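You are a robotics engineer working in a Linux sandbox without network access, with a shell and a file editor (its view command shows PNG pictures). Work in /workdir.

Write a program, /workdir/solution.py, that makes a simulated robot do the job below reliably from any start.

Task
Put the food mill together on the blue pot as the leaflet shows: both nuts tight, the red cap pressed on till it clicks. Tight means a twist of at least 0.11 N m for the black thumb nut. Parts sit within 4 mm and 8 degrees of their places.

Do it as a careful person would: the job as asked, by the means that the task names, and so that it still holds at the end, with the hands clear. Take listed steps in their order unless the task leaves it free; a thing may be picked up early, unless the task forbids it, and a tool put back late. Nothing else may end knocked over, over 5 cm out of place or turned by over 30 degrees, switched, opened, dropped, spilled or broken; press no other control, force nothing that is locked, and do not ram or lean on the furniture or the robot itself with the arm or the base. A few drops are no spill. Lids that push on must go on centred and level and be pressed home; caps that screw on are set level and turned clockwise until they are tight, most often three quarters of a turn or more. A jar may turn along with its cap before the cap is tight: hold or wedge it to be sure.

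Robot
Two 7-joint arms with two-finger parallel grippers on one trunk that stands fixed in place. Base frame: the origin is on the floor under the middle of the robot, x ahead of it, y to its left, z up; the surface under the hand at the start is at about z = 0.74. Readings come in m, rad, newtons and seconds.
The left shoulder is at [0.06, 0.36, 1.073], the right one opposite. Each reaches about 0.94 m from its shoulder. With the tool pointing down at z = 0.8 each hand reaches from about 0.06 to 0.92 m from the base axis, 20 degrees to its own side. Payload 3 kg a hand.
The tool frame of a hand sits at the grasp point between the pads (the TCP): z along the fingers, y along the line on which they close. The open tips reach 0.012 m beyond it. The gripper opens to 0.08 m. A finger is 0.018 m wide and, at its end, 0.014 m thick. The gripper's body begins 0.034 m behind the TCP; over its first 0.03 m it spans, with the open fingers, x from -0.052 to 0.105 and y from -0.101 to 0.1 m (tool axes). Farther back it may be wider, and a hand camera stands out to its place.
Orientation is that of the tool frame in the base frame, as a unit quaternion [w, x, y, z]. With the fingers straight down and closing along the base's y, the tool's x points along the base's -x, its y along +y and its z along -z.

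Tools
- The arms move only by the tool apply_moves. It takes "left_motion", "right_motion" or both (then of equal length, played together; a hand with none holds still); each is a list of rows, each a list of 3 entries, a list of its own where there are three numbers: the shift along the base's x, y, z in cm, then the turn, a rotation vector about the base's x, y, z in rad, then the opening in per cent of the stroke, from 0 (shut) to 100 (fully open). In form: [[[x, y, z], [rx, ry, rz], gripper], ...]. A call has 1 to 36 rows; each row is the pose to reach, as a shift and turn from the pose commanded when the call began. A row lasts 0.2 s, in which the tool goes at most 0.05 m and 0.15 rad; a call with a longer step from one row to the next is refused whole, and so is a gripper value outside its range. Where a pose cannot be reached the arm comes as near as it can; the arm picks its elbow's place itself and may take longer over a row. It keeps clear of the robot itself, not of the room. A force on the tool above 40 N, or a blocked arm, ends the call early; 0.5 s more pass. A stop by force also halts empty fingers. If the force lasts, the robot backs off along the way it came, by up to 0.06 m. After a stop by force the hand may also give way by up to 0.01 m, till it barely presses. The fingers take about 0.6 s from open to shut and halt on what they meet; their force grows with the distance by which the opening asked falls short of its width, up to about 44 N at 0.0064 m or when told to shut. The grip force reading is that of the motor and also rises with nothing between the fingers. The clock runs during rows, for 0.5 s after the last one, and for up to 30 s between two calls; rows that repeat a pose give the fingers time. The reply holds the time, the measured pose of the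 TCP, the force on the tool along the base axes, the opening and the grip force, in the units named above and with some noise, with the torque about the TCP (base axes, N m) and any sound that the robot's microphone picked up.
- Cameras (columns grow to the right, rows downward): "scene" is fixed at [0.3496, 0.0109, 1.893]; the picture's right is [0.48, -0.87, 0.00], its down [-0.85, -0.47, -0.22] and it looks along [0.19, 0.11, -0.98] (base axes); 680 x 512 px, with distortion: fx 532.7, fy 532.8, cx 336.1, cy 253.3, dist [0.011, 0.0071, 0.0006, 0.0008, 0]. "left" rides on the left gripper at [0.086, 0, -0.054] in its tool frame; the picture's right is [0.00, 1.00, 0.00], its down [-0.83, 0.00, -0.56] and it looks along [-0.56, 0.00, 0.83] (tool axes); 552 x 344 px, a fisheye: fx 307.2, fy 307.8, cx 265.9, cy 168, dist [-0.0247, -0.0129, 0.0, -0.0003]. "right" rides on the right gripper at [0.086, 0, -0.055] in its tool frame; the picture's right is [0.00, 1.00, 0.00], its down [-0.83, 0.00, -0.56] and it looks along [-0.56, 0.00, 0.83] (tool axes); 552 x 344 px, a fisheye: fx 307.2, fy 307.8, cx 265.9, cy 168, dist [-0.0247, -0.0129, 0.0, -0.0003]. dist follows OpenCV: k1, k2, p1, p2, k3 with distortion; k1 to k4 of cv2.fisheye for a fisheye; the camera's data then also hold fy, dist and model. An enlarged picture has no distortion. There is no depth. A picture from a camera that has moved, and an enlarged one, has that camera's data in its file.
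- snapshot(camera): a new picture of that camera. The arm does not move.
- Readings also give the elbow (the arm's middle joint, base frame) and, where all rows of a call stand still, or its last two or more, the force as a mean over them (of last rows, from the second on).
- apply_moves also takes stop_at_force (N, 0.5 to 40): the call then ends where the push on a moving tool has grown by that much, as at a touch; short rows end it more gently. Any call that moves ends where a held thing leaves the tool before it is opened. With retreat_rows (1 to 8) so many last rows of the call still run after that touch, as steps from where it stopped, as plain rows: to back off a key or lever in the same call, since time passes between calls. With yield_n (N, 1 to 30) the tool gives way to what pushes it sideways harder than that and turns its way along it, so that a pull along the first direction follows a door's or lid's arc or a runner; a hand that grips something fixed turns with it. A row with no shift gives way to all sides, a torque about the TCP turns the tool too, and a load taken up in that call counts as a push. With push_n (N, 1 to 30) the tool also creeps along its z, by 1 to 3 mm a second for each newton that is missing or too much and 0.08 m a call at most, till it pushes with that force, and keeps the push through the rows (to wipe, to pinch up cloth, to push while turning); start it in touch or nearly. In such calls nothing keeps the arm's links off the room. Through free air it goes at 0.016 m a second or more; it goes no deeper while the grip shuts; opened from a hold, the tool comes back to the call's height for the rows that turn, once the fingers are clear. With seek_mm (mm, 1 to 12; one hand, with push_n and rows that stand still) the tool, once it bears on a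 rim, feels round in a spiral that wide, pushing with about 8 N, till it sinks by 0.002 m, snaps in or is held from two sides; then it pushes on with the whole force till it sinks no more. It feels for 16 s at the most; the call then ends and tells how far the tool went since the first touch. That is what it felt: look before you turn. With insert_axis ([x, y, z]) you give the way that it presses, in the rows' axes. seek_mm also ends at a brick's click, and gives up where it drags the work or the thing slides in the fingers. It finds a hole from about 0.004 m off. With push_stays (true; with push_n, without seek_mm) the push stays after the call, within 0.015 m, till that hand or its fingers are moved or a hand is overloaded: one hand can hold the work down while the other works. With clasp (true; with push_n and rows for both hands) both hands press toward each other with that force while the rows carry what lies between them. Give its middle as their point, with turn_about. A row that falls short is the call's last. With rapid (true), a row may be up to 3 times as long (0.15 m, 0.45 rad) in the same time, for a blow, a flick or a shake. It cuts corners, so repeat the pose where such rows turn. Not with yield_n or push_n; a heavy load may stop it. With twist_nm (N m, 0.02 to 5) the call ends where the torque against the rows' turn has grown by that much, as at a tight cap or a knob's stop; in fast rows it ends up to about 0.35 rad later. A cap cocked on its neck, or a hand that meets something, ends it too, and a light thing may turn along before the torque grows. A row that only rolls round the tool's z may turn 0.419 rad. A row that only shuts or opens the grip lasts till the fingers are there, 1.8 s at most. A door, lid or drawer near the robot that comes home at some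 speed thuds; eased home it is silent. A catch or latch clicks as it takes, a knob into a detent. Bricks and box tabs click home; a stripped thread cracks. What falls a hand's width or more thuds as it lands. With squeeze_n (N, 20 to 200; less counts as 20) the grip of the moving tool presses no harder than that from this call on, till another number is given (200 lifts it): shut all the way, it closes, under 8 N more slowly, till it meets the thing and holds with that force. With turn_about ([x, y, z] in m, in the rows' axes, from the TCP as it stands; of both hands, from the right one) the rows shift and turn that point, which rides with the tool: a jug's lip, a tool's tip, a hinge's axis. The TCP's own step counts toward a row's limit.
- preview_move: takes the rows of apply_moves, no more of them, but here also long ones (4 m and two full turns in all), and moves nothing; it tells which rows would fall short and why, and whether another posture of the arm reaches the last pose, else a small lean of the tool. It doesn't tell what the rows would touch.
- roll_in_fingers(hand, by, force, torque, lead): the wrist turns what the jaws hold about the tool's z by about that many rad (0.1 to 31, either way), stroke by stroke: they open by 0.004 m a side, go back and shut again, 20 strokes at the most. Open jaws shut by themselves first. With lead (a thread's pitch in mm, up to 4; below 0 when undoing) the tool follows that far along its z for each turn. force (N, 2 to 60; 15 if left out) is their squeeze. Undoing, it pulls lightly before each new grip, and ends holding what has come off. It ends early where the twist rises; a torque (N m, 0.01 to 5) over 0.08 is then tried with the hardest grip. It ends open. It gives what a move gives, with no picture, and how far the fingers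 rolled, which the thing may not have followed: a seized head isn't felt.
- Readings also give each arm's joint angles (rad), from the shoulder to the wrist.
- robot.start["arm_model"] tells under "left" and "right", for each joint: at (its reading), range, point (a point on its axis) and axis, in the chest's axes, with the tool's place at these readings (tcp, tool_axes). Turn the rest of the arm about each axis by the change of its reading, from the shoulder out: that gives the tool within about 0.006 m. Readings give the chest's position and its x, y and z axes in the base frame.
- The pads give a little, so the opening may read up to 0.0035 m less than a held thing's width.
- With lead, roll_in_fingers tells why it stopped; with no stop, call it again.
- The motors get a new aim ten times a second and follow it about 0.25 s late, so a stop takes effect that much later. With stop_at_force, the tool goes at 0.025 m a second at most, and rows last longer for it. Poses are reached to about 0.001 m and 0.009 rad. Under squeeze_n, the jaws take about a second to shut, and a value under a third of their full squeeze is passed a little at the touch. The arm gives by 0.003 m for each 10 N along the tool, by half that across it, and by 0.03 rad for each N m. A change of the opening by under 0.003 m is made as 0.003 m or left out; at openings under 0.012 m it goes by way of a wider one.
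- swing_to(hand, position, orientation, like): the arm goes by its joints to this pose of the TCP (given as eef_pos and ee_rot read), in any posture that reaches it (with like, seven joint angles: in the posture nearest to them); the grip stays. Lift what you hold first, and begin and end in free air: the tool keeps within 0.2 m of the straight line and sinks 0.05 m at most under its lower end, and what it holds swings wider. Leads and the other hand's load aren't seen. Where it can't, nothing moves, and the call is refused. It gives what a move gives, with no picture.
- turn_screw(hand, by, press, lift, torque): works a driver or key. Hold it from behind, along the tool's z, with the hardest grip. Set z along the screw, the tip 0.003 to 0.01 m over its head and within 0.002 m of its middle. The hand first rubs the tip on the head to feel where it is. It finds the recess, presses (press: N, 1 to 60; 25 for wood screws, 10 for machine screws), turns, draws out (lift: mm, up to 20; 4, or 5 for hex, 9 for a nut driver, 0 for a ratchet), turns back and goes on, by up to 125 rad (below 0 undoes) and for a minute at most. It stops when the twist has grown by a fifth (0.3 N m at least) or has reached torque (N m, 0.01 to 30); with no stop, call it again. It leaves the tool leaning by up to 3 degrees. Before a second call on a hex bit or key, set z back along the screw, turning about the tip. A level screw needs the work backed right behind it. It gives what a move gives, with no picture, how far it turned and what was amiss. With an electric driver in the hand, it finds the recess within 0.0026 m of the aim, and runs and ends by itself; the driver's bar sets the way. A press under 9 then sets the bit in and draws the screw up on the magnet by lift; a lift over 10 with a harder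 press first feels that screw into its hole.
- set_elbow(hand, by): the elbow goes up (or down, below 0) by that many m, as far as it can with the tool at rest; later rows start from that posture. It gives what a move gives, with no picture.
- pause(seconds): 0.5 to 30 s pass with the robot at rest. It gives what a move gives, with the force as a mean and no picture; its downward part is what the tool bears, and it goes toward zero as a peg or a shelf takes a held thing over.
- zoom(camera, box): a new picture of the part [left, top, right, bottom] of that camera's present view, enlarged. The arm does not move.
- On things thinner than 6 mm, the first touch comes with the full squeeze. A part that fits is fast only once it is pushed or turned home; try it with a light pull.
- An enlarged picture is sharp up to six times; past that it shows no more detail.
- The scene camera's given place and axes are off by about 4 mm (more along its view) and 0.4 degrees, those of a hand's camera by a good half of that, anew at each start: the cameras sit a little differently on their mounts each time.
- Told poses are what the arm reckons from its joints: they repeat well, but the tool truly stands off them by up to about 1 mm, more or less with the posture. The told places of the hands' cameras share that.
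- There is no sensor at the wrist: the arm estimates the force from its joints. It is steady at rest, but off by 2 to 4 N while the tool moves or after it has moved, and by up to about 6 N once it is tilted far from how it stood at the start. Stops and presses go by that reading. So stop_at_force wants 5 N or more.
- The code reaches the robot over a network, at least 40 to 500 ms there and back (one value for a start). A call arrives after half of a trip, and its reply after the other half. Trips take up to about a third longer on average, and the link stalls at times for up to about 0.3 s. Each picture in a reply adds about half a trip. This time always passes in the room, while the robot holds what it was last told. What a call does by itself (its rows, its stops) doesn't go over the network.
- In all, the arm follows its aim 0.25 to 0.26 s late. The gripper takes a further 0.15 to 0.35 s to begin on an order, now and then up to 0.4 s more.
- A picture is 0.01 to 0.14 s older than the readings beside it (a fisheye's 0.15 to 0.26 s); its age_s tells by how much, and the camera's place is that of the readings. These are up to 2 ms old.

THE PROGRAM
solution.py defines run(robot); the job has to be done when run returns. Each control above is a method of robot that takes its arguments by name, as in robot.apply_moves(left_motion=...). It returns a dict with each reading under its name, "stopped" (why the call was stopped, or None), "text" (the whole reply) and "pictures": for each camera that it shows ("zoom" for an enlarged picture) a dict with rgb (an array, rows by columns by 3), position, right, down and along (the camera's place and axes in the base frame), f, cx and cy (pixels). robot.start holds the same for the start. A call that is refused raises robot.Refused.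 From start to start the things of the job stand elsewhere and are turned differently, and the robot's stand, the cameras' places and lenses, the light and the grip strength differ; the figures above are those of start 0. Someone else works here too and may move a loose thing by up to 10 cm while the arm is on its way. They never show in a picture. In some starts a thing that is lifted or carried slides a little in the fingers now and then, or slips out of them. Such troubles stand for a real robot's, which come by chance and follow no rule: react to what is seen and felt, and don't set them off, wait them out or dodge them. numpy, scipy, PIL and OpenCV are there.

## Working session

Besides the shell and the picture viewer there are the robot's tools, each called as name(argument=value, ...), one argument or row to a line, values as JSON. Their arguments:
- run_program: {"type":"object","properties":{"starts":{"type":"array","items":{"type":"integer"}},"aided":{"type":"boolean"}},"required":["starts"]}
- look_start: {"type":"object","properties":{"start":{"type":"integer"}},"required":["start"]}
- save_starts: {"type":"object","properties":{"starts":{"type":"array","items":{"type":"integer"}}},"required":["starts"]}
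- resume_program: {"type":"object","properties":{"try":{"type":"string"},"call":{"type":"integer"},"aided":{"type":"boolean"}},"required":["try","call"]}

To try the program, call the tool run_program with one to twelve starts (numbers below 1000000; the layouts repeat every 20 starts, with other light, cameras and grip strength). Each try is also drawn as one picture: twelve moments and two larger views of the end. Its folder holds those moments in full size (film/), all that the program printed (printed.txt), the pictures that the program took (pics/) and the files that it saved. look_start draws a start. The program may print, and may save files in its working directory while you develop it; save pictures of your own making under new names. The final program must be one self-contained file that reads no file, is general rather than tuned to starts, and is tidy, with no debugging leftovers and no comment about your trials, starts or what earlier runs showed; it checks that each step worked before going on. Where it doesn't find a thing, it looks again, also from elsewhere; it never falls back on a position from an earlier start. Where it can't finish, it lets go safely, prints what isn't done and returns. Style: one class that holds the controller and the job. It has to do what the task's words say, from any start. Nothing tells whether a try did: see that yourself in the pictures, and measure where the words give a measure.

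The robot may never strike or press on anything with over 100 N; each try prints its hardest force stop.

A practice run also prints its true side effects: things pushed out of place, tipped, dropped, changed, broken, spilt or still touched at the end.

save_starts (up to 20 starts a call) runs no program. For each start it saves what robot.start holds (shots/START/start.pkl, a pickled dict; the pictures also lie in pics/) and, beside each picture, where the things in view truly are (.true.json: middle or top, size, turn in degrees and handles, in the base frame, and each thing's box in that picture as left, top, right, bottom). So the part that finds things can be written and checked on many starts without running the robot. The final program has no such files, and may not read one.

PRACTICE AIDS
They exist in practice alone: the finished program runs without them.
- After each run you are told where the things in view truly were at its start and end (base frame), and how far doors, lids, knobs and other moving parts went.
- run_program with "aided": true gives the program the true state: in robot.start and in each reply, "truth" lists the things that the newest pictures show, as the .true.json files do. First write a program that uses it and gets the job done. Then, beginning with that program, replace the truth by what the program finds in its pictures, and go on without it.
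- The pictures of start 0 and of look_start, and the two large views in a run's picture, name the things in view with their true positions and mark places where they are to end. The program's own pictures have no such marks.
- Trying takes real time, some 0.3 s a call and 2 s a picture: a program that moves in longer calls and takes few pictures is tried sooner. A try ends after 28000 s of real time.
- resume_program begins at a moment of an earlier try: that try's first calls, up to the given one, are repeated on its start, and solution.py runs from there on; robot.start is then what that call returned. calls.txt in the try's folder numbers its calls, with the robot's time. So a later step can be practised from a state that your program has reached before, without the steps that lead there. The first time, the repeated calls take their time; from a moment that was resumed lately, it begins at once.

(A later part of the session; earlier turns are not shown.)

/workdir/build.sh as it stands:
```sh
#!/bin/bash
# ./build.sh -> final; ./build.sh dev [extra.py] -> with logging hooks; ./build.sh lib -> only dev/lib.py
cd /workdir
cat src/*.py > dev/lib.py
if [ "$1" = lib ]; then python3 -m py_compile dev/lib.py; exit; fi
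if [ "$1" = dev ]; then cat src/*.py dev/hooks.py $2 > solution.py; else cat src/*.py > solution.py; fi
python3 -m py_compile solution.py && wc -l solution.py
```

```bash
cd /workdir && cat src/30_vision.py src/35_survey.py
```

```text
# ------------------------------------------------------------------ vision
# A view holds a picture, the camera's pose (x right, y down, z along), its
# lens, and what may stand in the way: pairs of solids and their pose.

def told_camera(picture):
    axes = np.array([picture["right"], picture["down"], picture["along"]]).T
    return pose(picture["position"], Rotation.from_matrix(axes).as_rotvec())


def make_view(picture, camera, blockers=()):
    tone = np.log(picture["rgb"].astype(np.float32) + 20)
    return SimpleNamespace(rgb=picture["rgb"], tone=tone, camera=camera, f=picture["f"],
                           centre=np.array([picture["cx"], picture["cy"]]), blockers=list(blockers), fields={})


def fisheye_pixels(lens, points):
    """Pixels of points given in a hand camera's frame."""
    off_axis = np.hypot(points[..., 0], points[..., 1]) + 1e-12
    angle = np.arctan2(off_axis, points[..., 2])
    scale = angle * np.polyval(list(lens["dist"][::-1]) + [1], angle ** 2) / off_axis
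    return np.stack([lens["f"] * scale * points[..., 0] + lens["cx"],
                     lens["fy"] * scale * points[..., 1] + lens["cy"]], -1)


def edge_field(tone, faint=0.02):
    """Edge direction as a doubled angle; its size goes toward 1 on a clear edge."""
    tone = cv2.GaussianBlur(tone, (0, 0), 1.0)
    gx, gy = (cv2.Sobel(tone, cv2.CV_32F, *order, scale=0.125) for order in ((1, 0), (0, 1)))
    xx, yy, xy = (gx * gx).mean(-1), (gy * gy).mean(-1), (gx * gy).mean(-1)
    return np.stack([xx - yy, 2 * xy], -1) / (xx + yy + faint ** 2)[..., None]


def project(edges, poses, view):
    """Pixels and normals of edge samples, for each of several poses."""
    local = (inverse(view.camera) @ poses).astype(np.float32 if len(poses) > 9 else float)
    turn, edges = local[:, :3, :3].transpose(0, 2, 1), edges.astype(local.dtype)
    points = edges[:, :3] @ turn + local[:, None, :3, 3]
    along = edges[:, 3:6] @ turn
    across = np.cross(along, points)
    walls = edges[:, 6] != 0
    if walls.any():
        radius, side = edges[walls, 6], across[:, walls]
        points[:, walls] += side * (radius / np.sqrt(np.maximum((side ** 2).sum(-1) - radius ** 2, 1e-6)))[..., None]
        across[:, walls] = np.cross(along[:, walls], points[:, walls])
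    pixels = points[..., :2] / np.maximum(points[..., 2:], 1e-3) * view.f + view.centre.astype(local.dtype)
    return pixels, across[..., :2] / (np.hypot(across[..., :1], across[..., 1:2]) + 1e-12)


def visible(part, at, view):
    """Which edge samples are in the picture and not hidden."""
    eye = view.camera[:3, 3]
    points, along = carry(at, part.edges[:, :3]), part.edges[:, 3:6] @ at[:3, :3].T
    side = np.cross(along, points - eye)
    squarely = length(side) / length(points - eye)
    points = points + side / (length(side)[:, None] + 1e-9) * part.edges[:, 6:] * 1.06
    toward = (eye - points) / length(eye - points)[:, None]
    steps = np.r_[np.arange(0.7, 12, 1.0), np.arange(12, 60, 2.0), np.arange(60, 200, 3.0)] * MM
    rays = points[:, None] + toward[:, None] * steps[:, None]
    seen = (squarely > 0.2) & (gap(part.solids, carry(inverse(at), rays)).min(1) > -0.1 * MM)
    rays = rays[:, steps < length(eye - points).max()].astype(np.float32)
    for solids, place in view.blockers:
        seen[seen] = gap(solids, carry(inverse(place), rays[seen])).min(1, initial=1.0) > -0.1 * MM
    pixels = project(part.edges, at[None], view)[0][0]
    return seen & (pixels > 3).all(1) & (pixels < np.array(view.rgb.shape[1::-1]) - 4).all(1)


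def moved(poses, steps, frame):
    """Poses after small steps (shift, turn) along the axes of a frame and about its origin."""
    change = np.tile(np.eye(4), (len(steps), 1, 1))
    change[:, :3, :3] = Rotation.from_rotvec(steps[:, 3:]).as_matrix()
    change[:, :3, 3] = steps[:, :3]
    return frame @ change @ inverse(frame) @ poses


def agreement(edges, poses, view, grain):
    """Summed agreement of edge samples with the picture at a grain in metres, per pose."""
    distance = length(poses[0, :3, 3] - view.camera[:3, 3])
    shrink = 2 ** max(0, round(2 * np.log2(grain * view.f / distance)) / 2)
    if shrink not in view.fields:
        small = cv2.resize(view.tone, None, fx=1 / shrink, fy=1 / shrink, interpolation=cv2.INTER_AREA)
        view.fields[shrink] = np.pad(edge_field(small), ((1, 1), (1, 1), (0, 0)))
    field, sums = view.fields[shrink], []
    for start in range(0, len(poses), 2000):
        pixels, normals = project(edges, poses[start:start + 2000], view)
        index = np.clip((pixels + 0.5) / shrink + 1, 0, np.array(field.shape[1::-1]) - 1).astype(np.int32)
        found = field.reshape(-1, 2)[index[..., 1] * field.shape[1] + index[..., 0]]
        nx, ny = normals[..., 0], normals[..., 1]
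        match = np.maximum(found[..., 0] * (nx * nx - ny * ny) + found[..., 1] * 2 * nx * ny, 0)
        sums.append((match ** 3).sum(1))
    return np.concatenate(sums)


def search(part, start, views, spread, frame, tries):
    """The best step from a pose within a spread, by breeding from coarse to fine."""
    random = np.random.default_rng(0)
    lever = np.r_[1, 1, 1, np.full(3, length(carry(inverse(frame) @ start, part.cloud)).max())]
    grain = np.clip((spread * lever).max() / 6, 0.2 * MM, part.radius / 18)
    steps = random.uniform(-1, 1, (tries, 6)) * spread
    steps[0] = 0
    best = steps[0]
    for generation in range(9):
        if generation % 3 == 0:
            loose = generation == 0 and spread[3:].max() > 20 * DEG
            seen = [visible(part, moved(start, best[None], frame)[0], view) | loose for view in views]
        poses = moved(start, steps, frame)
        thin = 1 + len(steps) // 5000
        score = sum(agreement(part.edges[shown][::thin], poses, view, grain) for view, shown in zip(views, seen))
        parents = steps[np.argsort(-score)[:max(12, len(steps) // (20 if generation < 2 else 10))]]
        best = parents[0]
        count = max(300, len(steps) // 2)
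        jitter = random.normal(size=(count, 6)) * np.minimum(grain * 1.2 / lever, spread / 2)
        steps = np.vstack([parents, np.clip(parents[random.integers(len(parents), size=count)] + jitter, -spread, spread)])
        if generation >= 2:
            grain = max(grain * 0.72, 0.12 * MM)
    return best


def nearest_edges(view, pixels, normals, reach):
    """Along each normal, the offset of the likeliest edge and its contrast."""
    offsets = np.arange(-reach - 1.5, reach + 1.6, 0.5)
    profile = 0
    for slide in (-2, -1, 0, 1, 2):
        spots = (pixels + slide * normals[:, ::-1] * [1, -1])[:, None] + offsets[:, None] * normals[:, None]
        spots = spots.astype(np.float32)
        profile = profile + cv2.remap(view.rgb.astype(np.float32), spots[..., 0], spots[..., 1], cv2.INTER_LINEAR,
                                      borderMode=cv2.BORDER_REPLICATE) / 5
    slope = length(profile[:, 4:] - profile[:, :-4])
    contrast = slope / length(profile[:, 4:] + profile[:, :-4] + 40) * 2
    offsets = offsets[3:-3]
    before, here, after = slope[:, :-2], slope[:, 1:-1], slope[:, 2:]
    peaks = (here >= before) & (here > after)
    merit = peaks * np.minimum(contrast[:, 1:-1], 0.15) * np.exp(-(offsets / reach) ** 2)
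    row, pick = np.arange(len(pixels)), merit.argmax(1)
    bend = np.minimum((before - 2 * here + after)[row, pick], -1e-6)
    return offsets[pick] + 0.25 * (before - after)[row, pick] / bend, (peaks * contrast[:, 1:-1])[row, pick]


def polish(part, start, step, views, spread, frame):
    """Draw a step onto the nearest edges; returns the pose and which edge samples were found."""
    probes = np.vstack([np.zeros(6), np.eye(6) * 1e-5])
    for turn, reach in enumerate((5, 4, 3, 2.5, 2.5, 2.5)):
        poses = moved(start, step + probes, frame)
        if turn in (0, 3):
            seen = [part.edges[visible(part, poses[0], view)] for view in views]
        normal, target, found = np.diag(spread ** -2), -step / spread ** 2, []
        for view, edges in zip(views, seen):
            if len(edges) < 8:
                continue
            pixels, normals = project(edges, poses, view)
            offset, contrast = nearest_edges(view, pixels[0], normals[0], reach)
            slope = ((pixels[1:] - pixels[0]) * normals[0]).sum(-1).T / 1e-5
            weight = contrast ** 2 / (contrast ** 2 + 0.05 ** 2) / (1 + (offset / (0.3 * reach)) ** 2) ** 2 / 4
            normal = normal + slope.T @ (slope * weight[:, None])
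            target = target + slope.T @ (weight * offset)
            found.extend((np.abs(offset) < 1.3) & (contrast > 0.03))
        step = step + np.linalg.solve(normal, target)
    return moved(start, step[None], frame)[0], found


def fit(part, start, views, spread, frame=None, tries=1500):
    """Fit a part's pose to views; returns it with the share of its edges that were found.

    The spread bounds the shift and turn from start, along the axes of the frame
    (by default the base's axes, at the part's middle). Views from different
    places never quite agree, so the edges are counted in each by itself.
    """
    spread = np.maximum(np.asarray(spread, float), 1e-7)
    frame = pose(carry(start, part.middle)) if frame is None else frame
    at, found = polish(part, start, search(part, start, views, spread, frame, tries), views, spread, frame)
    if len(views) > 1:
        play = np.r_[np.full(3, 0.1 * MM), np.full(3, 1e-7)]
        found = [hit for view in views for hit in polish(part, at, np.zeros(6), [view], play, frame)[1]]
    return at, (np.mean(found) if len(found) >= 20 else 0.0)


def looks_like(kind, at, view):
    """Tell the small round parts apart by their colour."""
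    if kind not in ("nut", "cap", "sleeve"):
        return True
    part = SHAPES[kind]
    points = carry(inverse(view.camera), carry(at, part.middle))
    middle, size = points[:2] / points[2] * view.f + view.centre, 10 * MM / points[2] * view.f
    rows, columns = np.indices(view.rgb.shape[:2])[:, ::4, ::4]
    radius, colours = np.hypot(columns - middle[0], rows - middle[1]) / size, view.rgb[::4, ::4]
    if not (radius < 0.8).any():
        return False
    own, around = (np.median(colours[zone], 0) + 1.0 for zone in (radius < 0.8, radius > 1.7))
    red, dark = own[0] * own[2] > 1.6 * own[1] ** 2, own[1] < 0.62 * around[1]
    return {"cap": red, "nut": dark and not red, "sleeve": not red and own[2] > 0.62 * around[2]}[kind]


# --------------------------------------------------------------- table map
# Wide pictures are laid flat on planes at several heights and averaged. What
# truly lies at a height agrees between the pictures; prints and shadows fade.

TABLE = 0.74
BOARD = 8 * MM
CELL = 2 * MM
BINS = 8
ON_THE_POT = {"hopper": 60 * MM, "bar": 120 * MM}
TINTS = {"nut": (-0.33, -0.33, -0.33), "cap": (1.0, -1.0, 0.0), "sleeve": (-0.5, 0.0, 1.5)}


def table_map(shots, low, high):
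    """Edge directions and tints of a region; shots are pairs of a picture and its camera."""
    x, y = np.meshgrid(np.arange(low[0], high[0], CELL), np.arange(low[1], high[1], CELL))
    grid = np.stack([x, y, np.full(x.shape, TABLE)], -1)
    angles = np.arange(BINS) * 2 * np.pi / BINS
    sheets = []
    for picture, camera in shots:
        pixels = fisheye_pixels(picture, carry(inverse(camera), grid)).astype(np.float32)
        clear = (picture["rgb"].shape[1] - 2, picture["cy"] + 0.22 * picture["f"])
        valid = (pixels > 1).all(-1) & (pixels < clear).all(-1)
        valid &= length(grid[..., :2] - camera[:2, 3]) < camera[2, 3] - TABLE
        sharp = 0.4 * CELL * picture["f"] / (camera[2, 3] - TABLE)
        rgb = cv2.remap(cv2.GaussianBlur(picture["rgb"], (0, 0), sharp), pixels[..., 0], pixels[..., 1],
                        cv2.INTER_LINEAR, borderMode=cv2.BORDER_REPLICATE)
        tone = np.log(rgb.astype(np.float32) + 8)
        edges = np.maximum(edge_field(tone) @ np.float32([np.cos(angles), np.sin(angles)]), 0) ** 3
        tints = (tone - np.log(cv2.medianBlur(rgb, 31).astype(np.float32) + 8)) @ np.float32([*TINTS.values()]).T
        layers = np.dstack([edges, np.clip(tints, 0, 1), np.ones(x.shape)]) * valid[..., None] * 255
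        sheets.append((layers.astype(np.uint8), camera[:3, 3]))
    return SimpleNamespace(sheets=sheets, low=np.array(low), size=x.shape, planes={})


def plane(table, height):
    """The averaged layers at a height over the table."""
    key = round(height / (4 * MM))
    if key not in table.planes:
        total = 0
        for layers, eye in table.sheets:
            scale = 1 - key * 4 * MM / (eye[2] - TABLE)
            warp = np.c_[np.eye(2) * scale, (eye[:2] - table.low) / CELL * (1 - scale)]
            total = total + cv2.warpAffine(layers, warp, table.size[::-1]).astype(np.uint16)
        mean = total[..., :-1] * np.float32(255) / (total[..., -1:] + np.float32(150))
        table.planes[key] = np.ascontiguousarray(mean.astype(np.uint8).transpose(2, 0, 1))
    return table.planes[key]


def peaks(table, score, count):
    """Places of the highest peaks of a score map, with their cells."""
    rows, columns = np.nonzero((score == cv2.dilate(score, np.ones((15, 15), np.uint8))) & (score > 0))
    order = np.argsort(-score[rows, columns])[:count]
    return [(table.low + CELL * np.array([columns[i], rows[i]]), (rows[i], columns[i])) for i in order]


def rest_poses(kind):
    """The ways in which a part commonly stands, relative to the table under it."""
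    if kind == "leaflet":
        return [spin(turn) for turn in np.arange(-30, 31, 1.0) * DEG]
    part = SHAPES[kind]
    stances = [shift(z=z) for z in (0, BOARD)]
    if kind in ON_THE_POT:
        stances += [shift(z=ON_THE_POT[kind])]
    if kind == "paddle":
        stances += [shift(z=11 * MM)] + [
            pose((0, 0, z * MM), side * lean * DEG * np.array([np.cos(axis * DEG), np.sin(axis * DEG), 0]))
            for lean, axis, z in ((12, 118, 2), (19, 97, 6), (24, 107, 6)) for side in (-1, 1)]
    step = (7 if kind == "paddle" else 5) * MM / part.radius
    return [spin(turn) @ stance for turn in np.arange(0, part.period or step, step) for stance in stances]


def outline_matches(table, kind, count=6):
    """The likeliest poses of a part, each with its score; every stretch of its outline counts."""
    edges = SHAPES[kind].edges
    edges = edges[(edges[:, 6] == 0) & (np.abs(edges[:, 5]) < 0.9) & (edges[:, 2] > 0.5 * MM)]
    edges = edges[np.linspace(0, len(edges) - 1, 72).astype(int)]
    stances = rest_poses(kind)
    rows, columns = table.size
    best, which = np.zeros(table.size, np.float32), np.zeros(table.size, int)
    for number, stance in enumerate(stances):
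        points, along = carry(stance, edges[:, :3]), edges[:, 3:6] @ stance[:3, :3].T
        bins = np.round((np.arctan2(along[:, 1], along[:, 0]) / np.pi + 0.5) * BINS).astype(int) % BINS
        sums = np.full((8, rows, columns), 40, np.uint16)
        for i, (x, y) in enumerate(np.round(points[:, :2] / CELL).astype(int)):
            if abs(x) < columns and abs(y) < rows:
                source = plane(table, points[i, 2])[bins[i], max(y, 0):rows + min(y, 0), max(x, 0):columns + min(x, 0)]
                sums[i // 9, max(-y, 0):rows + min(-y, 0), max(-x, 0):columns + min(-x, 0)] += source
        product = sums.prod(0, dtype=np.float32)
        which[product > best] = number
        best = np.maximum(best, product)
    score = best ** (1 / 8) / (255 * 9)
    return [(score[cell], shift(*place, TABLE) @ stances[which[cell]]) for place, cell in peaks(table, score, count)]


def tint_matches(table, kind, count=25):
    """The likeliest places of a small part, each with its score."""
    height = BOARD / 2 + 0.7 * SHAPES[kind].height
    layer = plane(table, height)[BINS + list(TINTS).index(kind)].astype(np.float32) / 255
    around = np.max([np.roll(cv2.blur(layer, (5, 5)), (round(11 * np.cos(turn)), round(11 * np.sin(turn))), (0, 1))
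                     for turn in np.arange(12) * 30 * DEG], 0)
    score = cv2.GaussianBlur(layer, (0, 0), 2.5) - 0.6 * around
    return [(score[cell], shift(*place, TABLE + BOARD / 2)) for place, cell in peaks(table, score, count)]


def free_spots(table, places, earlier):
    """Flat, empty spots amid the things, each with the radius of its room."""
    outline = np.array([*places, *(spot for spot, _ in earlier)])
    inside = np.zeros(table.size, np.uint8)
    cv2.fillConvexPoly(inside, cv2.convexHull(((outline - table.low) / CELL).astype(np.int32)), 1)
    busy = np.maximum(plane(table, 0)[:BINS].max(0), plane(table, BOARD)[:BINS].max(0)) > 60
    room = cv2.distanceTransform((~busy).astype(np.uint8), cv2.DIST_L2, 5) * CELL * inside
    rows, columns = np.nonzero(room[::10, ::10] > 25 * MM)
    return [(table.low + CELL * 10 * np.array([column, row]), room[10 * row, 10 * column])
            for row, column in zip(rows, columns)]
```

```bash
cd /workdir && cat src/40_arms.py src/45_steps.py; cat dev/hooks.py
```

```text
# -------------------------------------------------------------------- arms

SIDES = {"left": 1, "right": -1}
SHOULDERS = {hand: np.array([0.06, 0.36 * side, 1.073]) for hand, side in SIDES.items()}
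PARKS = {hand: shift(0.36, 0.63 * side, 1.06) @ TOOL_DOWN for hand, side in SIDES.items()}
PARK_JOINTS = [-0.73, -0.5, 0.0, 2.5, 0.0, 1.15, -0.73]
WIDE_OPEN = 0.08
ROLL_RANGE = 140 * DEG


def azimuth(hand, point):
    return np.arctan2(*(point[:2] - SHOULDERS[hand][:2])[::-1])


def easy_yaw(hand, point):
    """The tool's yaw in the middle of the wrist's range."""
    return azimuth(hand, point) - SIDES[hand] * 45 * DEG


def tool_angles(hand, tool):
    """The tool's lean, and its yaw counted the way that the wrist can turn."""
    lean, yaw = swing_and_yaw(tool @ TOOL_DOWN)
    middle = easy_yaw(hand, tool[:3, 3])
    return lean, middle + wrap(yaw - middle)


def wrist_of(hand, tool):
    flange = tool[:3, 3] - 0.207 * tool[:3, 2]
    inward = SHOULDERS[hand] - flange
    inward -= tool[:3, 2] * (inward @ tool[:3, 2])
    return flange + 0.088 * inward / length(inward)


def stretch_of(hand, tool):
    return length(wrist_of(hand, tool) - SHOULDERS[hand])


def strain(hand, tool):
    """How awkward a pose is for an arm; infinite where the arm can't take it."""
    lean, yaw = tool_angles(hand, tool)
    roll = abs(yaw - easy_yaw(hand, tool[:3, 3])) / ROLL_RANGE
    stretch, (ahead, aside, _) = stretch_of(hand, tool), wrist_of(hand, tool)
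    across_body = tool[1, 3] * SIDES[hand] < -0.3 or (aside * SIDES[hand] < 0 and ahead < 0.25)
    if not 0.2 < stretch < 0.705 or roll > 1 or length(lean) > 50 * DEG or across_body:
        return np.inf
    return roll ** 2 / 2 + (length(lean) / (35 * DEG)) ** 2 + max(0, stretch - 0.67) / 0.04


def leg(hand, start, end, step=45 * MM):
    """The poses of a straight move, one for each row."""
    (lean0, yaw0), (lean1, yaw1) = tool_angles(hand, start), tool_angles(hand, end)
    way, turn = (end - start)[:3, 3], np.hypot(yaw1 - yaw0, length(lean1 - lean0))
    count = int(np.ceil(max(length(way) / step, turn / 0.13, 1)))
    return [pose(start[:3, 3] + part * way, lean0 + part * (lean1 - lean0))
            @ spin(yaw0 + part * (yaw1 - yaw0)) @ TOOL_DOWN for part in np.arange(1, count + 1) / count]


def detour(hand, start, end):
    """A station farther out, where a straight move would fold the arm up too tightly."""
    nearest = min(leg(hand, start, end), key=lambda tool: stretch_of(hand, tool))
    lack = min(0.25, stretch_of(hand, start), stretch_of(hand, end)) - stretch_of(hand, nearest)
    return [shift(x=2 * lack) @ nearest] if lack > 0.02 else []


def through(hand, start, stations, step=45 * MM):
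    """The poses of straight moves through stations."""
    poses = [start]
    for station in stations:
        poses += leg(hand, poses[-1], station, step)
    return poses[1:]


def at_height(tool, height):
    return shift(z=height - tool[2, 3]) @ tool


# ------------------------------------------------------------- the leaflet

def step(base, seat, entry, grip, width, drop=0.0, guide=None):
    """One step of the leaflet, in millimetres.

    The part's foot goes to seat on its base, centred on the guide if it has one,
    and first meets it entry higher up. It is gripped at the height grip, where it
    is so wide, and is let go drop over its seat.
    """
    return SimpleNamespace(base=base, guide=guide, seat=shift(*np.array(seat) * MM), entry=entry * MM,
                           grip=grip * MM, width=width * MM, drop=drop * MM)


STEPS = {
    "hopper": step("pot", (0, 0, 60), 20, 51.6, 4.0),
    "disc": step("hopper", (0, 0, 3), 12, 22.5, 17.3, drop=2.5),
    "paddle": step("hopper", (0, 0, 8), 13, 57, 9.2, guide="disc"),
    "sleeve": step("paddle", (0, 0, 24), 62, 27, 19.2, drop=3.5),
    "bar": step("hopper", (0, 0, 60), 25, 13.7, 21.7, guide="paddle"),
    "nut 1": step("bar", (98.1, 0, 8), 13, 15, 23.0, drop=7, guide="stud 1"),
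    "nut 2": step("bar", (-98.1, 0, 8), 13, 15, 23.0, drop=7, guide="stud 2"),
    "crank": step("paddle", (0, 0, 62), 24, 15, 19.2),
    "cap": step("paddle", (0, 0, 74), 12, 15, 19.2, drop=4),
}
STEADY_ROWS = 6
LOOK_GAP = 15 * MM
LOOK_ASIDE = 35 * MM
PICK_GAP = 45 * MM
FINGER_PLAY = 16 * MM
OFF_GROOVE = 2.5 * MM
FINGER_TIP = 12 * MM
NUT_TORQUE = 0.2
CAP_FORCES = (14, 22, 30)
NUDGES = np.array([(0, 0), (0.4, 0), (1.1, 0), (0.5, 0.9), (0.5, -0.9), (-1, 0), (-0.5, 0.9), (-0.5, -0.9)])


def kind_of(name):
    return name.split()[0]


def shape_of(name):
    return SHAPES[kind_of(name)]


def spread_of(name, sideways, upward, tilt, turn):
    """How far a fit may stray, in millimetres and degrees."""
    turn = min(turn * DEG, shape_of(name).period / 2)
    return [sideways * MM, sideways * MM, upward * MM, tilt * DEG, tilt * DEG, turn]


def ways_to_hold(name, at):
    """Tool poses in a part's frame, each with its pitch from the part's axis and a cost.

    Round parts are held beside the groove in the pads, in which they can wedge.
    In a tight spot, the bar may be taken by its end and a small part by its top.
    """
    part, spec = shape_of(name), STEPS[name]
    if name == "hopper":
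        rim = shift(0, 80 * MM, spec.grip) @ pose(turn=(-33 * DEG, 0, 0))
        return [(spin(turn) @ rim @ spin(flip) @ TOOL_DOWN, 0.0, 0.0)
                for turn in np.arange(24) * 15 * DEG for flip in (0, np.pi)]
    lean = at[:3, :3].T @ swing_and_yaw(at)[0]
    level = np.arctan2(lean[1], lean[0]) - np.pi / 2
    if tilt_of(at) < 35 * DEG:
        turns, pitches = level + np.arange(24) * 15 * DEG, np.outer([0, 12, 22, 28, 35, 50, 65], (-1, 1)).ravel()[1:]
        middle = min(spec.grip, part.height - 6 * MM)
        offset = shift(-OFF_GROOVE * (part.period < np.pi or name == "paddle"), 0, middle - spec.grip)
    else:
        turns, pitches = (level, level + np.pi), np.arange(-160, 161, 3)
        middle, offset = part.middle[2] + MM, shift(z=-4 * MM)
    places = [(0, 0)]
    if name == "bar":
        places = [(slide, 0) for slide in range(-100, 101, 25)]
    if kind_of(name) in TINTS and tilt_of(at) < 35 * DEG:
        places += [(0, 5)]
    return [(shift(slide * MM, 0, middle + rise * MM) @ spin(turn) @ TOOL_DOWN @ pitch(angle) @ offset,
             angle, abs(slide) / 15 + rise / 2)
            for slide, rise in places
            for turn in ((0, np.pi) if name in ("bar", "crank") else turns) for angle in pitches * DEG]


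def handicap(name, grasp):
    """What it costs to fit a part that hangs off its middle, or hides its own seat from the camera."""
    facing = np.arctan2(grasp[1, 0], grasp[0, 0])
    if name == "paddle":
        return min(abs(wrap(facing - 150 * DEG, np.pi)) / (25 * DEG), 1.0)
    unfit = {"crank": abs(facing) < np.pi / 2, "bar": abs(grasp[0, 3]) > 10 * MM}
    return np.inf if unfit.get(name) else 0.0


def release_tilt(name, angle):
    """The tilt at which to let go of a part held at a pitch, and its cost.

    The part is to fall upright; a small one may be laid on its side on the way there.
    """
    options = [(0.0, np.inf)]
    for stance, cost in [(0, 0)] + [(side * np.pi / 2, 25) for side in (-1, 1) if kind_of(name) in TINTS]:
        tilt = np.clip(stance, -22 * DEG - angle, 38 * DEG - angle)
        if abs(tilt - stance) < 34 * DEG:
            options.append((tilt, cost + abs(tilt - stance) / (2 * DEG)))
    return min(options, key=lambda option: option[1])


# ======================= DEV HOOKS =======================
import pickle, time, os, traceback
np.set_printoptions(precision=1, suppress=True, linewidth=200)
LOG = open('log.txt', 'w')
_print = print
def log(*a): _print(*a, file=LOG, flush=True)
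TROUBLES = [0]; MAX_TROUBLES = 12
class Enough(BaseException): pass
def print(*a):
    _print(*a); log('!!', *a); TROUBLES[0] += 1
    if TROUBLES[0] == MAX_TROUBLES: raise Enough()
class Spy:
    def __init__(s, r): s.r = r; s.n = 0; s.truth = r.start.get('truth', []); s.start = r.start; s.Refused = r.Refused; s.t = 0
    def __getattr__(s, k):
        f = getattr(s.r, k)
        def g(**kw):
            r = f(**kw); s.n += 1; s.t = r.get('t', s.t)
            if r.get('truth'): s.truth = r['truth']
            extra = [x for x in r['text'].split('\n') if not x.startswith(('left_', 'right_', 'chest', 't:', 'left joints', 'right joints', 'stops so', 'stopped in'))]
            if k not in ('zoom', 'snapshot'):
                h = s.h = kw.get('hand') or ('left' if 'left_motion' in kw else 'right' if 'right_motion' in kw else vars(s).get('h', 'left'))
                o = {a: b for a, b in kw.items() if 'motion' not in a}
                if r.get('stopped'): extra.append('STOP ' + str(r['stopped'])[:80])
                if r.get('heard'): extra.append('HEARD ' + repr(r['heard']))
                if o or extra or VERBOSE: log(f'    #{s.n} t={s.t} {h[0]}', np.array(r[h + '_eef_pos']) * 1000, 'w', r[h + '_gripper_width'], 'F', r[h + '_ft_force'], 'M', r[h + '_ft_torque'], o or '', ' | '.join(extra)[:300])
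            return r
        return g
VERBOSE = False
_fit = fit; NF = [0]; CUR = {}
def overlay(part, at, view):
    im = view.rgb.copy(); im = (im * min(3.0, max(1.0, 110 / max(np.median(im), 1)))).clip(0, 255).astype(np.uint8); vis = visible(part, at, view)
    if vis.sum() < 1: return im
    px, n = project(part.edges[vis], at[None], view); off, c = nearest_edges(view, px[0], n[0], 2.5)
    for p, nn, o, cc in zip(px[0], n[0], off, c):
        t = nn[::-1] * [1, -1] * 2.0
        cv2.line(im, tuple(((p - t) * 16).astype(int)), tuple(((p + t) * 16).astype(int)), (0, 255, 0) if abs(o) < 1.3 and cc > 0.03 else (255, 0, 255), 1, cv2.LINE_AA, 4)
    return im[::-1, ::-1]
def fit(part, start, views, spread, frame=None, tries=1500):
    t0 = time.process_time(); at, q = _fit(part, start, views, spread, frame, tries); NF[0] += 1
    k = ([k for k, v in SHAPES.items() if v is part] + ['fingers'])[0]; spy = CUR['spy']
    tr = [t for t in spy.truth if t['name'].split()[-1] == k and 'centre' in t]; e = ''
    if tr:
        mid = carry(at, part.middle); t = min(tr, key=lambda t: length(mid - t['centre']))
        e = f"err {(mid - t['centre']) * 1000} T.tilt {t['tilt']} T.yaw {t['yaw']}"
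    log(f'  fit{NF[0]} #{spy.n} {k} q={q:.2f} at', at[:3, 3] * 1000, 'moved', (at - start)[:3, 3] * 1000, f'tilt {tilt_of(at) / DEG:.1f} yaw {yaw_of(at) / DEG:.1f}', e, f'{time.process_time() - t0:.1f}s')
    pickle.dump(dict(kind=k, start=start, spread=spread, frame=frame, tries=tries, at=at, q=q, truth=tr, views=[dict(jpg=cv2.imencode('.jpg', v.rgb, [1, 95])[1], camera=v.camera, f=v.f, centre=v.centre, blockers=v.blockers) for v in views]), open(f'fit{NF[0]:03d}_{k}.pkl', 'wb'))
    ims = [overlay(part, at, v) for v in views]; H = max(i.shape[0] for i in ims)
    cv2.imwrite(f'fit{NF[0]:03d}_{k}.jpg', np.hstack([np.pad(i, ((0, H - i.shape[0]), (0, 0), (0, 0))) for i in ims])[..., ::-1])
    return at, q
def traced(name):
    f = getattr(FoodMill, name)
    def g(self, *a, **k):
        log(f'{name} #{self.robot.n} t={self.robot.t} cpu={time.process_time():.0f}', *[x for x in a if isinstance(x, (str, float))], *(['J', [self.reply[h + '_joint angles'][:3] for h in SIDES]] if name in ('install', 'line_up') else []))
        if name in ('install', 'tighten', 'press_cap', 'line_up', 'insert'):
            pickle.dump({k: v for k, v in vars(self).items() if k not in ('robot', 'reply')}, open(f'state_{self.robot.n + CUR.get("n0", 0)}_{name}.pkl', 'wb'))
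        if name == 'drag_to_middle': log('   ecc drag', self.eccentricity(a[1]) * 1000)
        r = f(self, *a, **k)
        if name == 'line_up' and self.load.name in ('paddle', 'bar'): log('   ecc', self.eccentricity(self.at['paddle']) * 1000 if self.load.name == 'bar' else (self.at['disc'] - self.at['hopper'])[:2, 3] * 1000)
        if name == 'centre_paddle': log('   ecc after', self.eccentricity(self.at['paddle']) * 1000)
        if name == 'survey': log('   ', {k: (v[:3, 3] * 1000).round().tolist() for k, v in self.at.items()}, len(self.free_spots))
        if name.startswith('plan') and r: log('   ->', r[0], 'pitch/yaw at pick', np.degrees(tool_angles(r[0], self.at[a[0]] @ r[1])[0]), round(np.degrees(tool_angles(r[0], self.at[a[0]] @ r[1])[1])), 'goal', round(np.degrees(r[2])) if np.isscalar(r[2]) else (r[2][:3, 3] * 1000, round(tilt_of(r[2]) / DEG)))
        return r
    setattr(FoodMill, name, g)
for _n in ('survey', 'install', 'pick', 'line_up', 'insert', 'set_down', 'plan_fitting', 'plan_transfer', 'tighten', 'press_cap', 'release', 'centre_paddle', 'drag_to_middle', 'find_mill', 'recover'):
    if hasattr(FoodMill, _n): traced(_n)
def run(robot):
    spy = CUR['spy'] = Spy(robot); t0 = time.time()
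    try:
        dev_main(spy)
    except Enough: pass
    except Exception:
        TROUBLES[0] = 99; print(traceback.format_exc()[-1500:])
    TROUBLES[0] = 99; print(f'end t={spy.t} calls={spy.n} cpu={time.process_time():.0f} real={time.time() - t0:.0f}')
def resumed(spy, path):
    m = FoodMill.__new__(FoodMill); m.robot, m.reply = spy, spy.start; vars(m).update(pickle.load(open(path, 'rb'))); vars(m).setdefault('tried', {h: [] for h in SIDES})
    CUR['n0'] = int(os.path.basename(path).split('_')[1]); m.reply = spy.pause(seconds=0.5); return m
def dev_main(spy): FoodMill(spy).assemble()
```

View /workdir/start0/pics/000_scene.png

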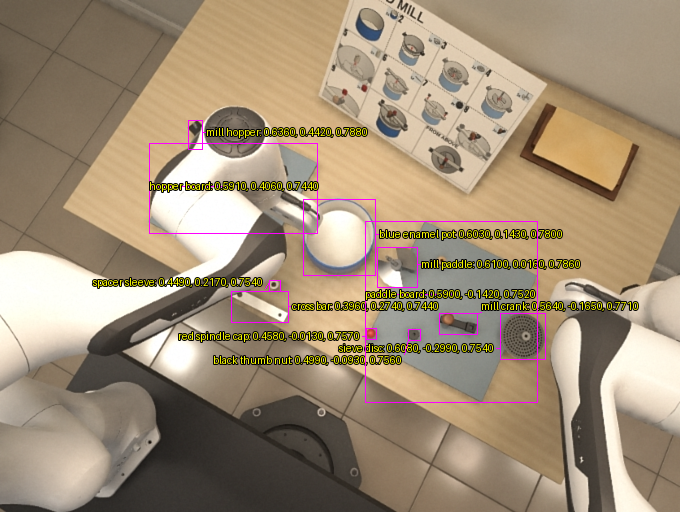

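```bash
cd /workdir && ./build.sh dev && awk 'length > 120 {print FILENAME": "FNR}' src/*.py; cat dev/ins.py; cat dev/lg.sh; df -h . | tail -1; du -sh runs
```

```text
1560 solution.py
src/30_vision.py: 113
import re,sys,glob
for f in sorted(glob.glob(f'/workdir/runs/{sys.argv[1]}_start*/log.txt'),key=lambda s:int(s.split('start')[1].split('/')[0])):
    out=[]; name=None; taps=None
    for l in open(f):
        if l.startswith('pick '): name=' '.join(l.split('cpu=')[1].split()[1:-1])+l.split()[-1][0].upper()
        if taps is not None and not l.startswith(' '):
            out.append(f'{name}:'+(','.join(taps) if len(taps)>1 else 'ok')); taps=None
        if l.startswith('insert'): taps=[]
        if taps is not None and 'stop_at_force' in l: taps.append(re.search(r'\[[^\]]* ([\d.]+) *\]',l)[1].split('.')[0])
        if 'ecc' in l: out.append('<'+re.sub(' +',' ',l.strip().replace('ecc',''))+'>')
        if l.startswith('set_down'): out.append(f'{name}:down')
        if l.startswith('!!'): out.append('!!'+l[3:60].strip())
        if 'HEARD' in l: out.append(l.split('HEARD')[1].strip())
    print(f.split('/')[-2],*out)
#!/bin/bash
# lg.sh run pattern before after
grep -n -B${3:-8} -A${4:-8} -m${5:-1} -E "$2" /workdir/runs/$1/log.txt | sed -E "s/\{'stop_at_force': ([0-9]+)\}/sf\1/; s/ T\.tilt/ Tt/; s/ T\.yaw/ Ty/; s/ [0-9.]+s$//; s/ +/ /g" | cut -c1-${W:-250}
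/dev/vda        252G  8.1G   74G  10% /
6.7G	runs
```

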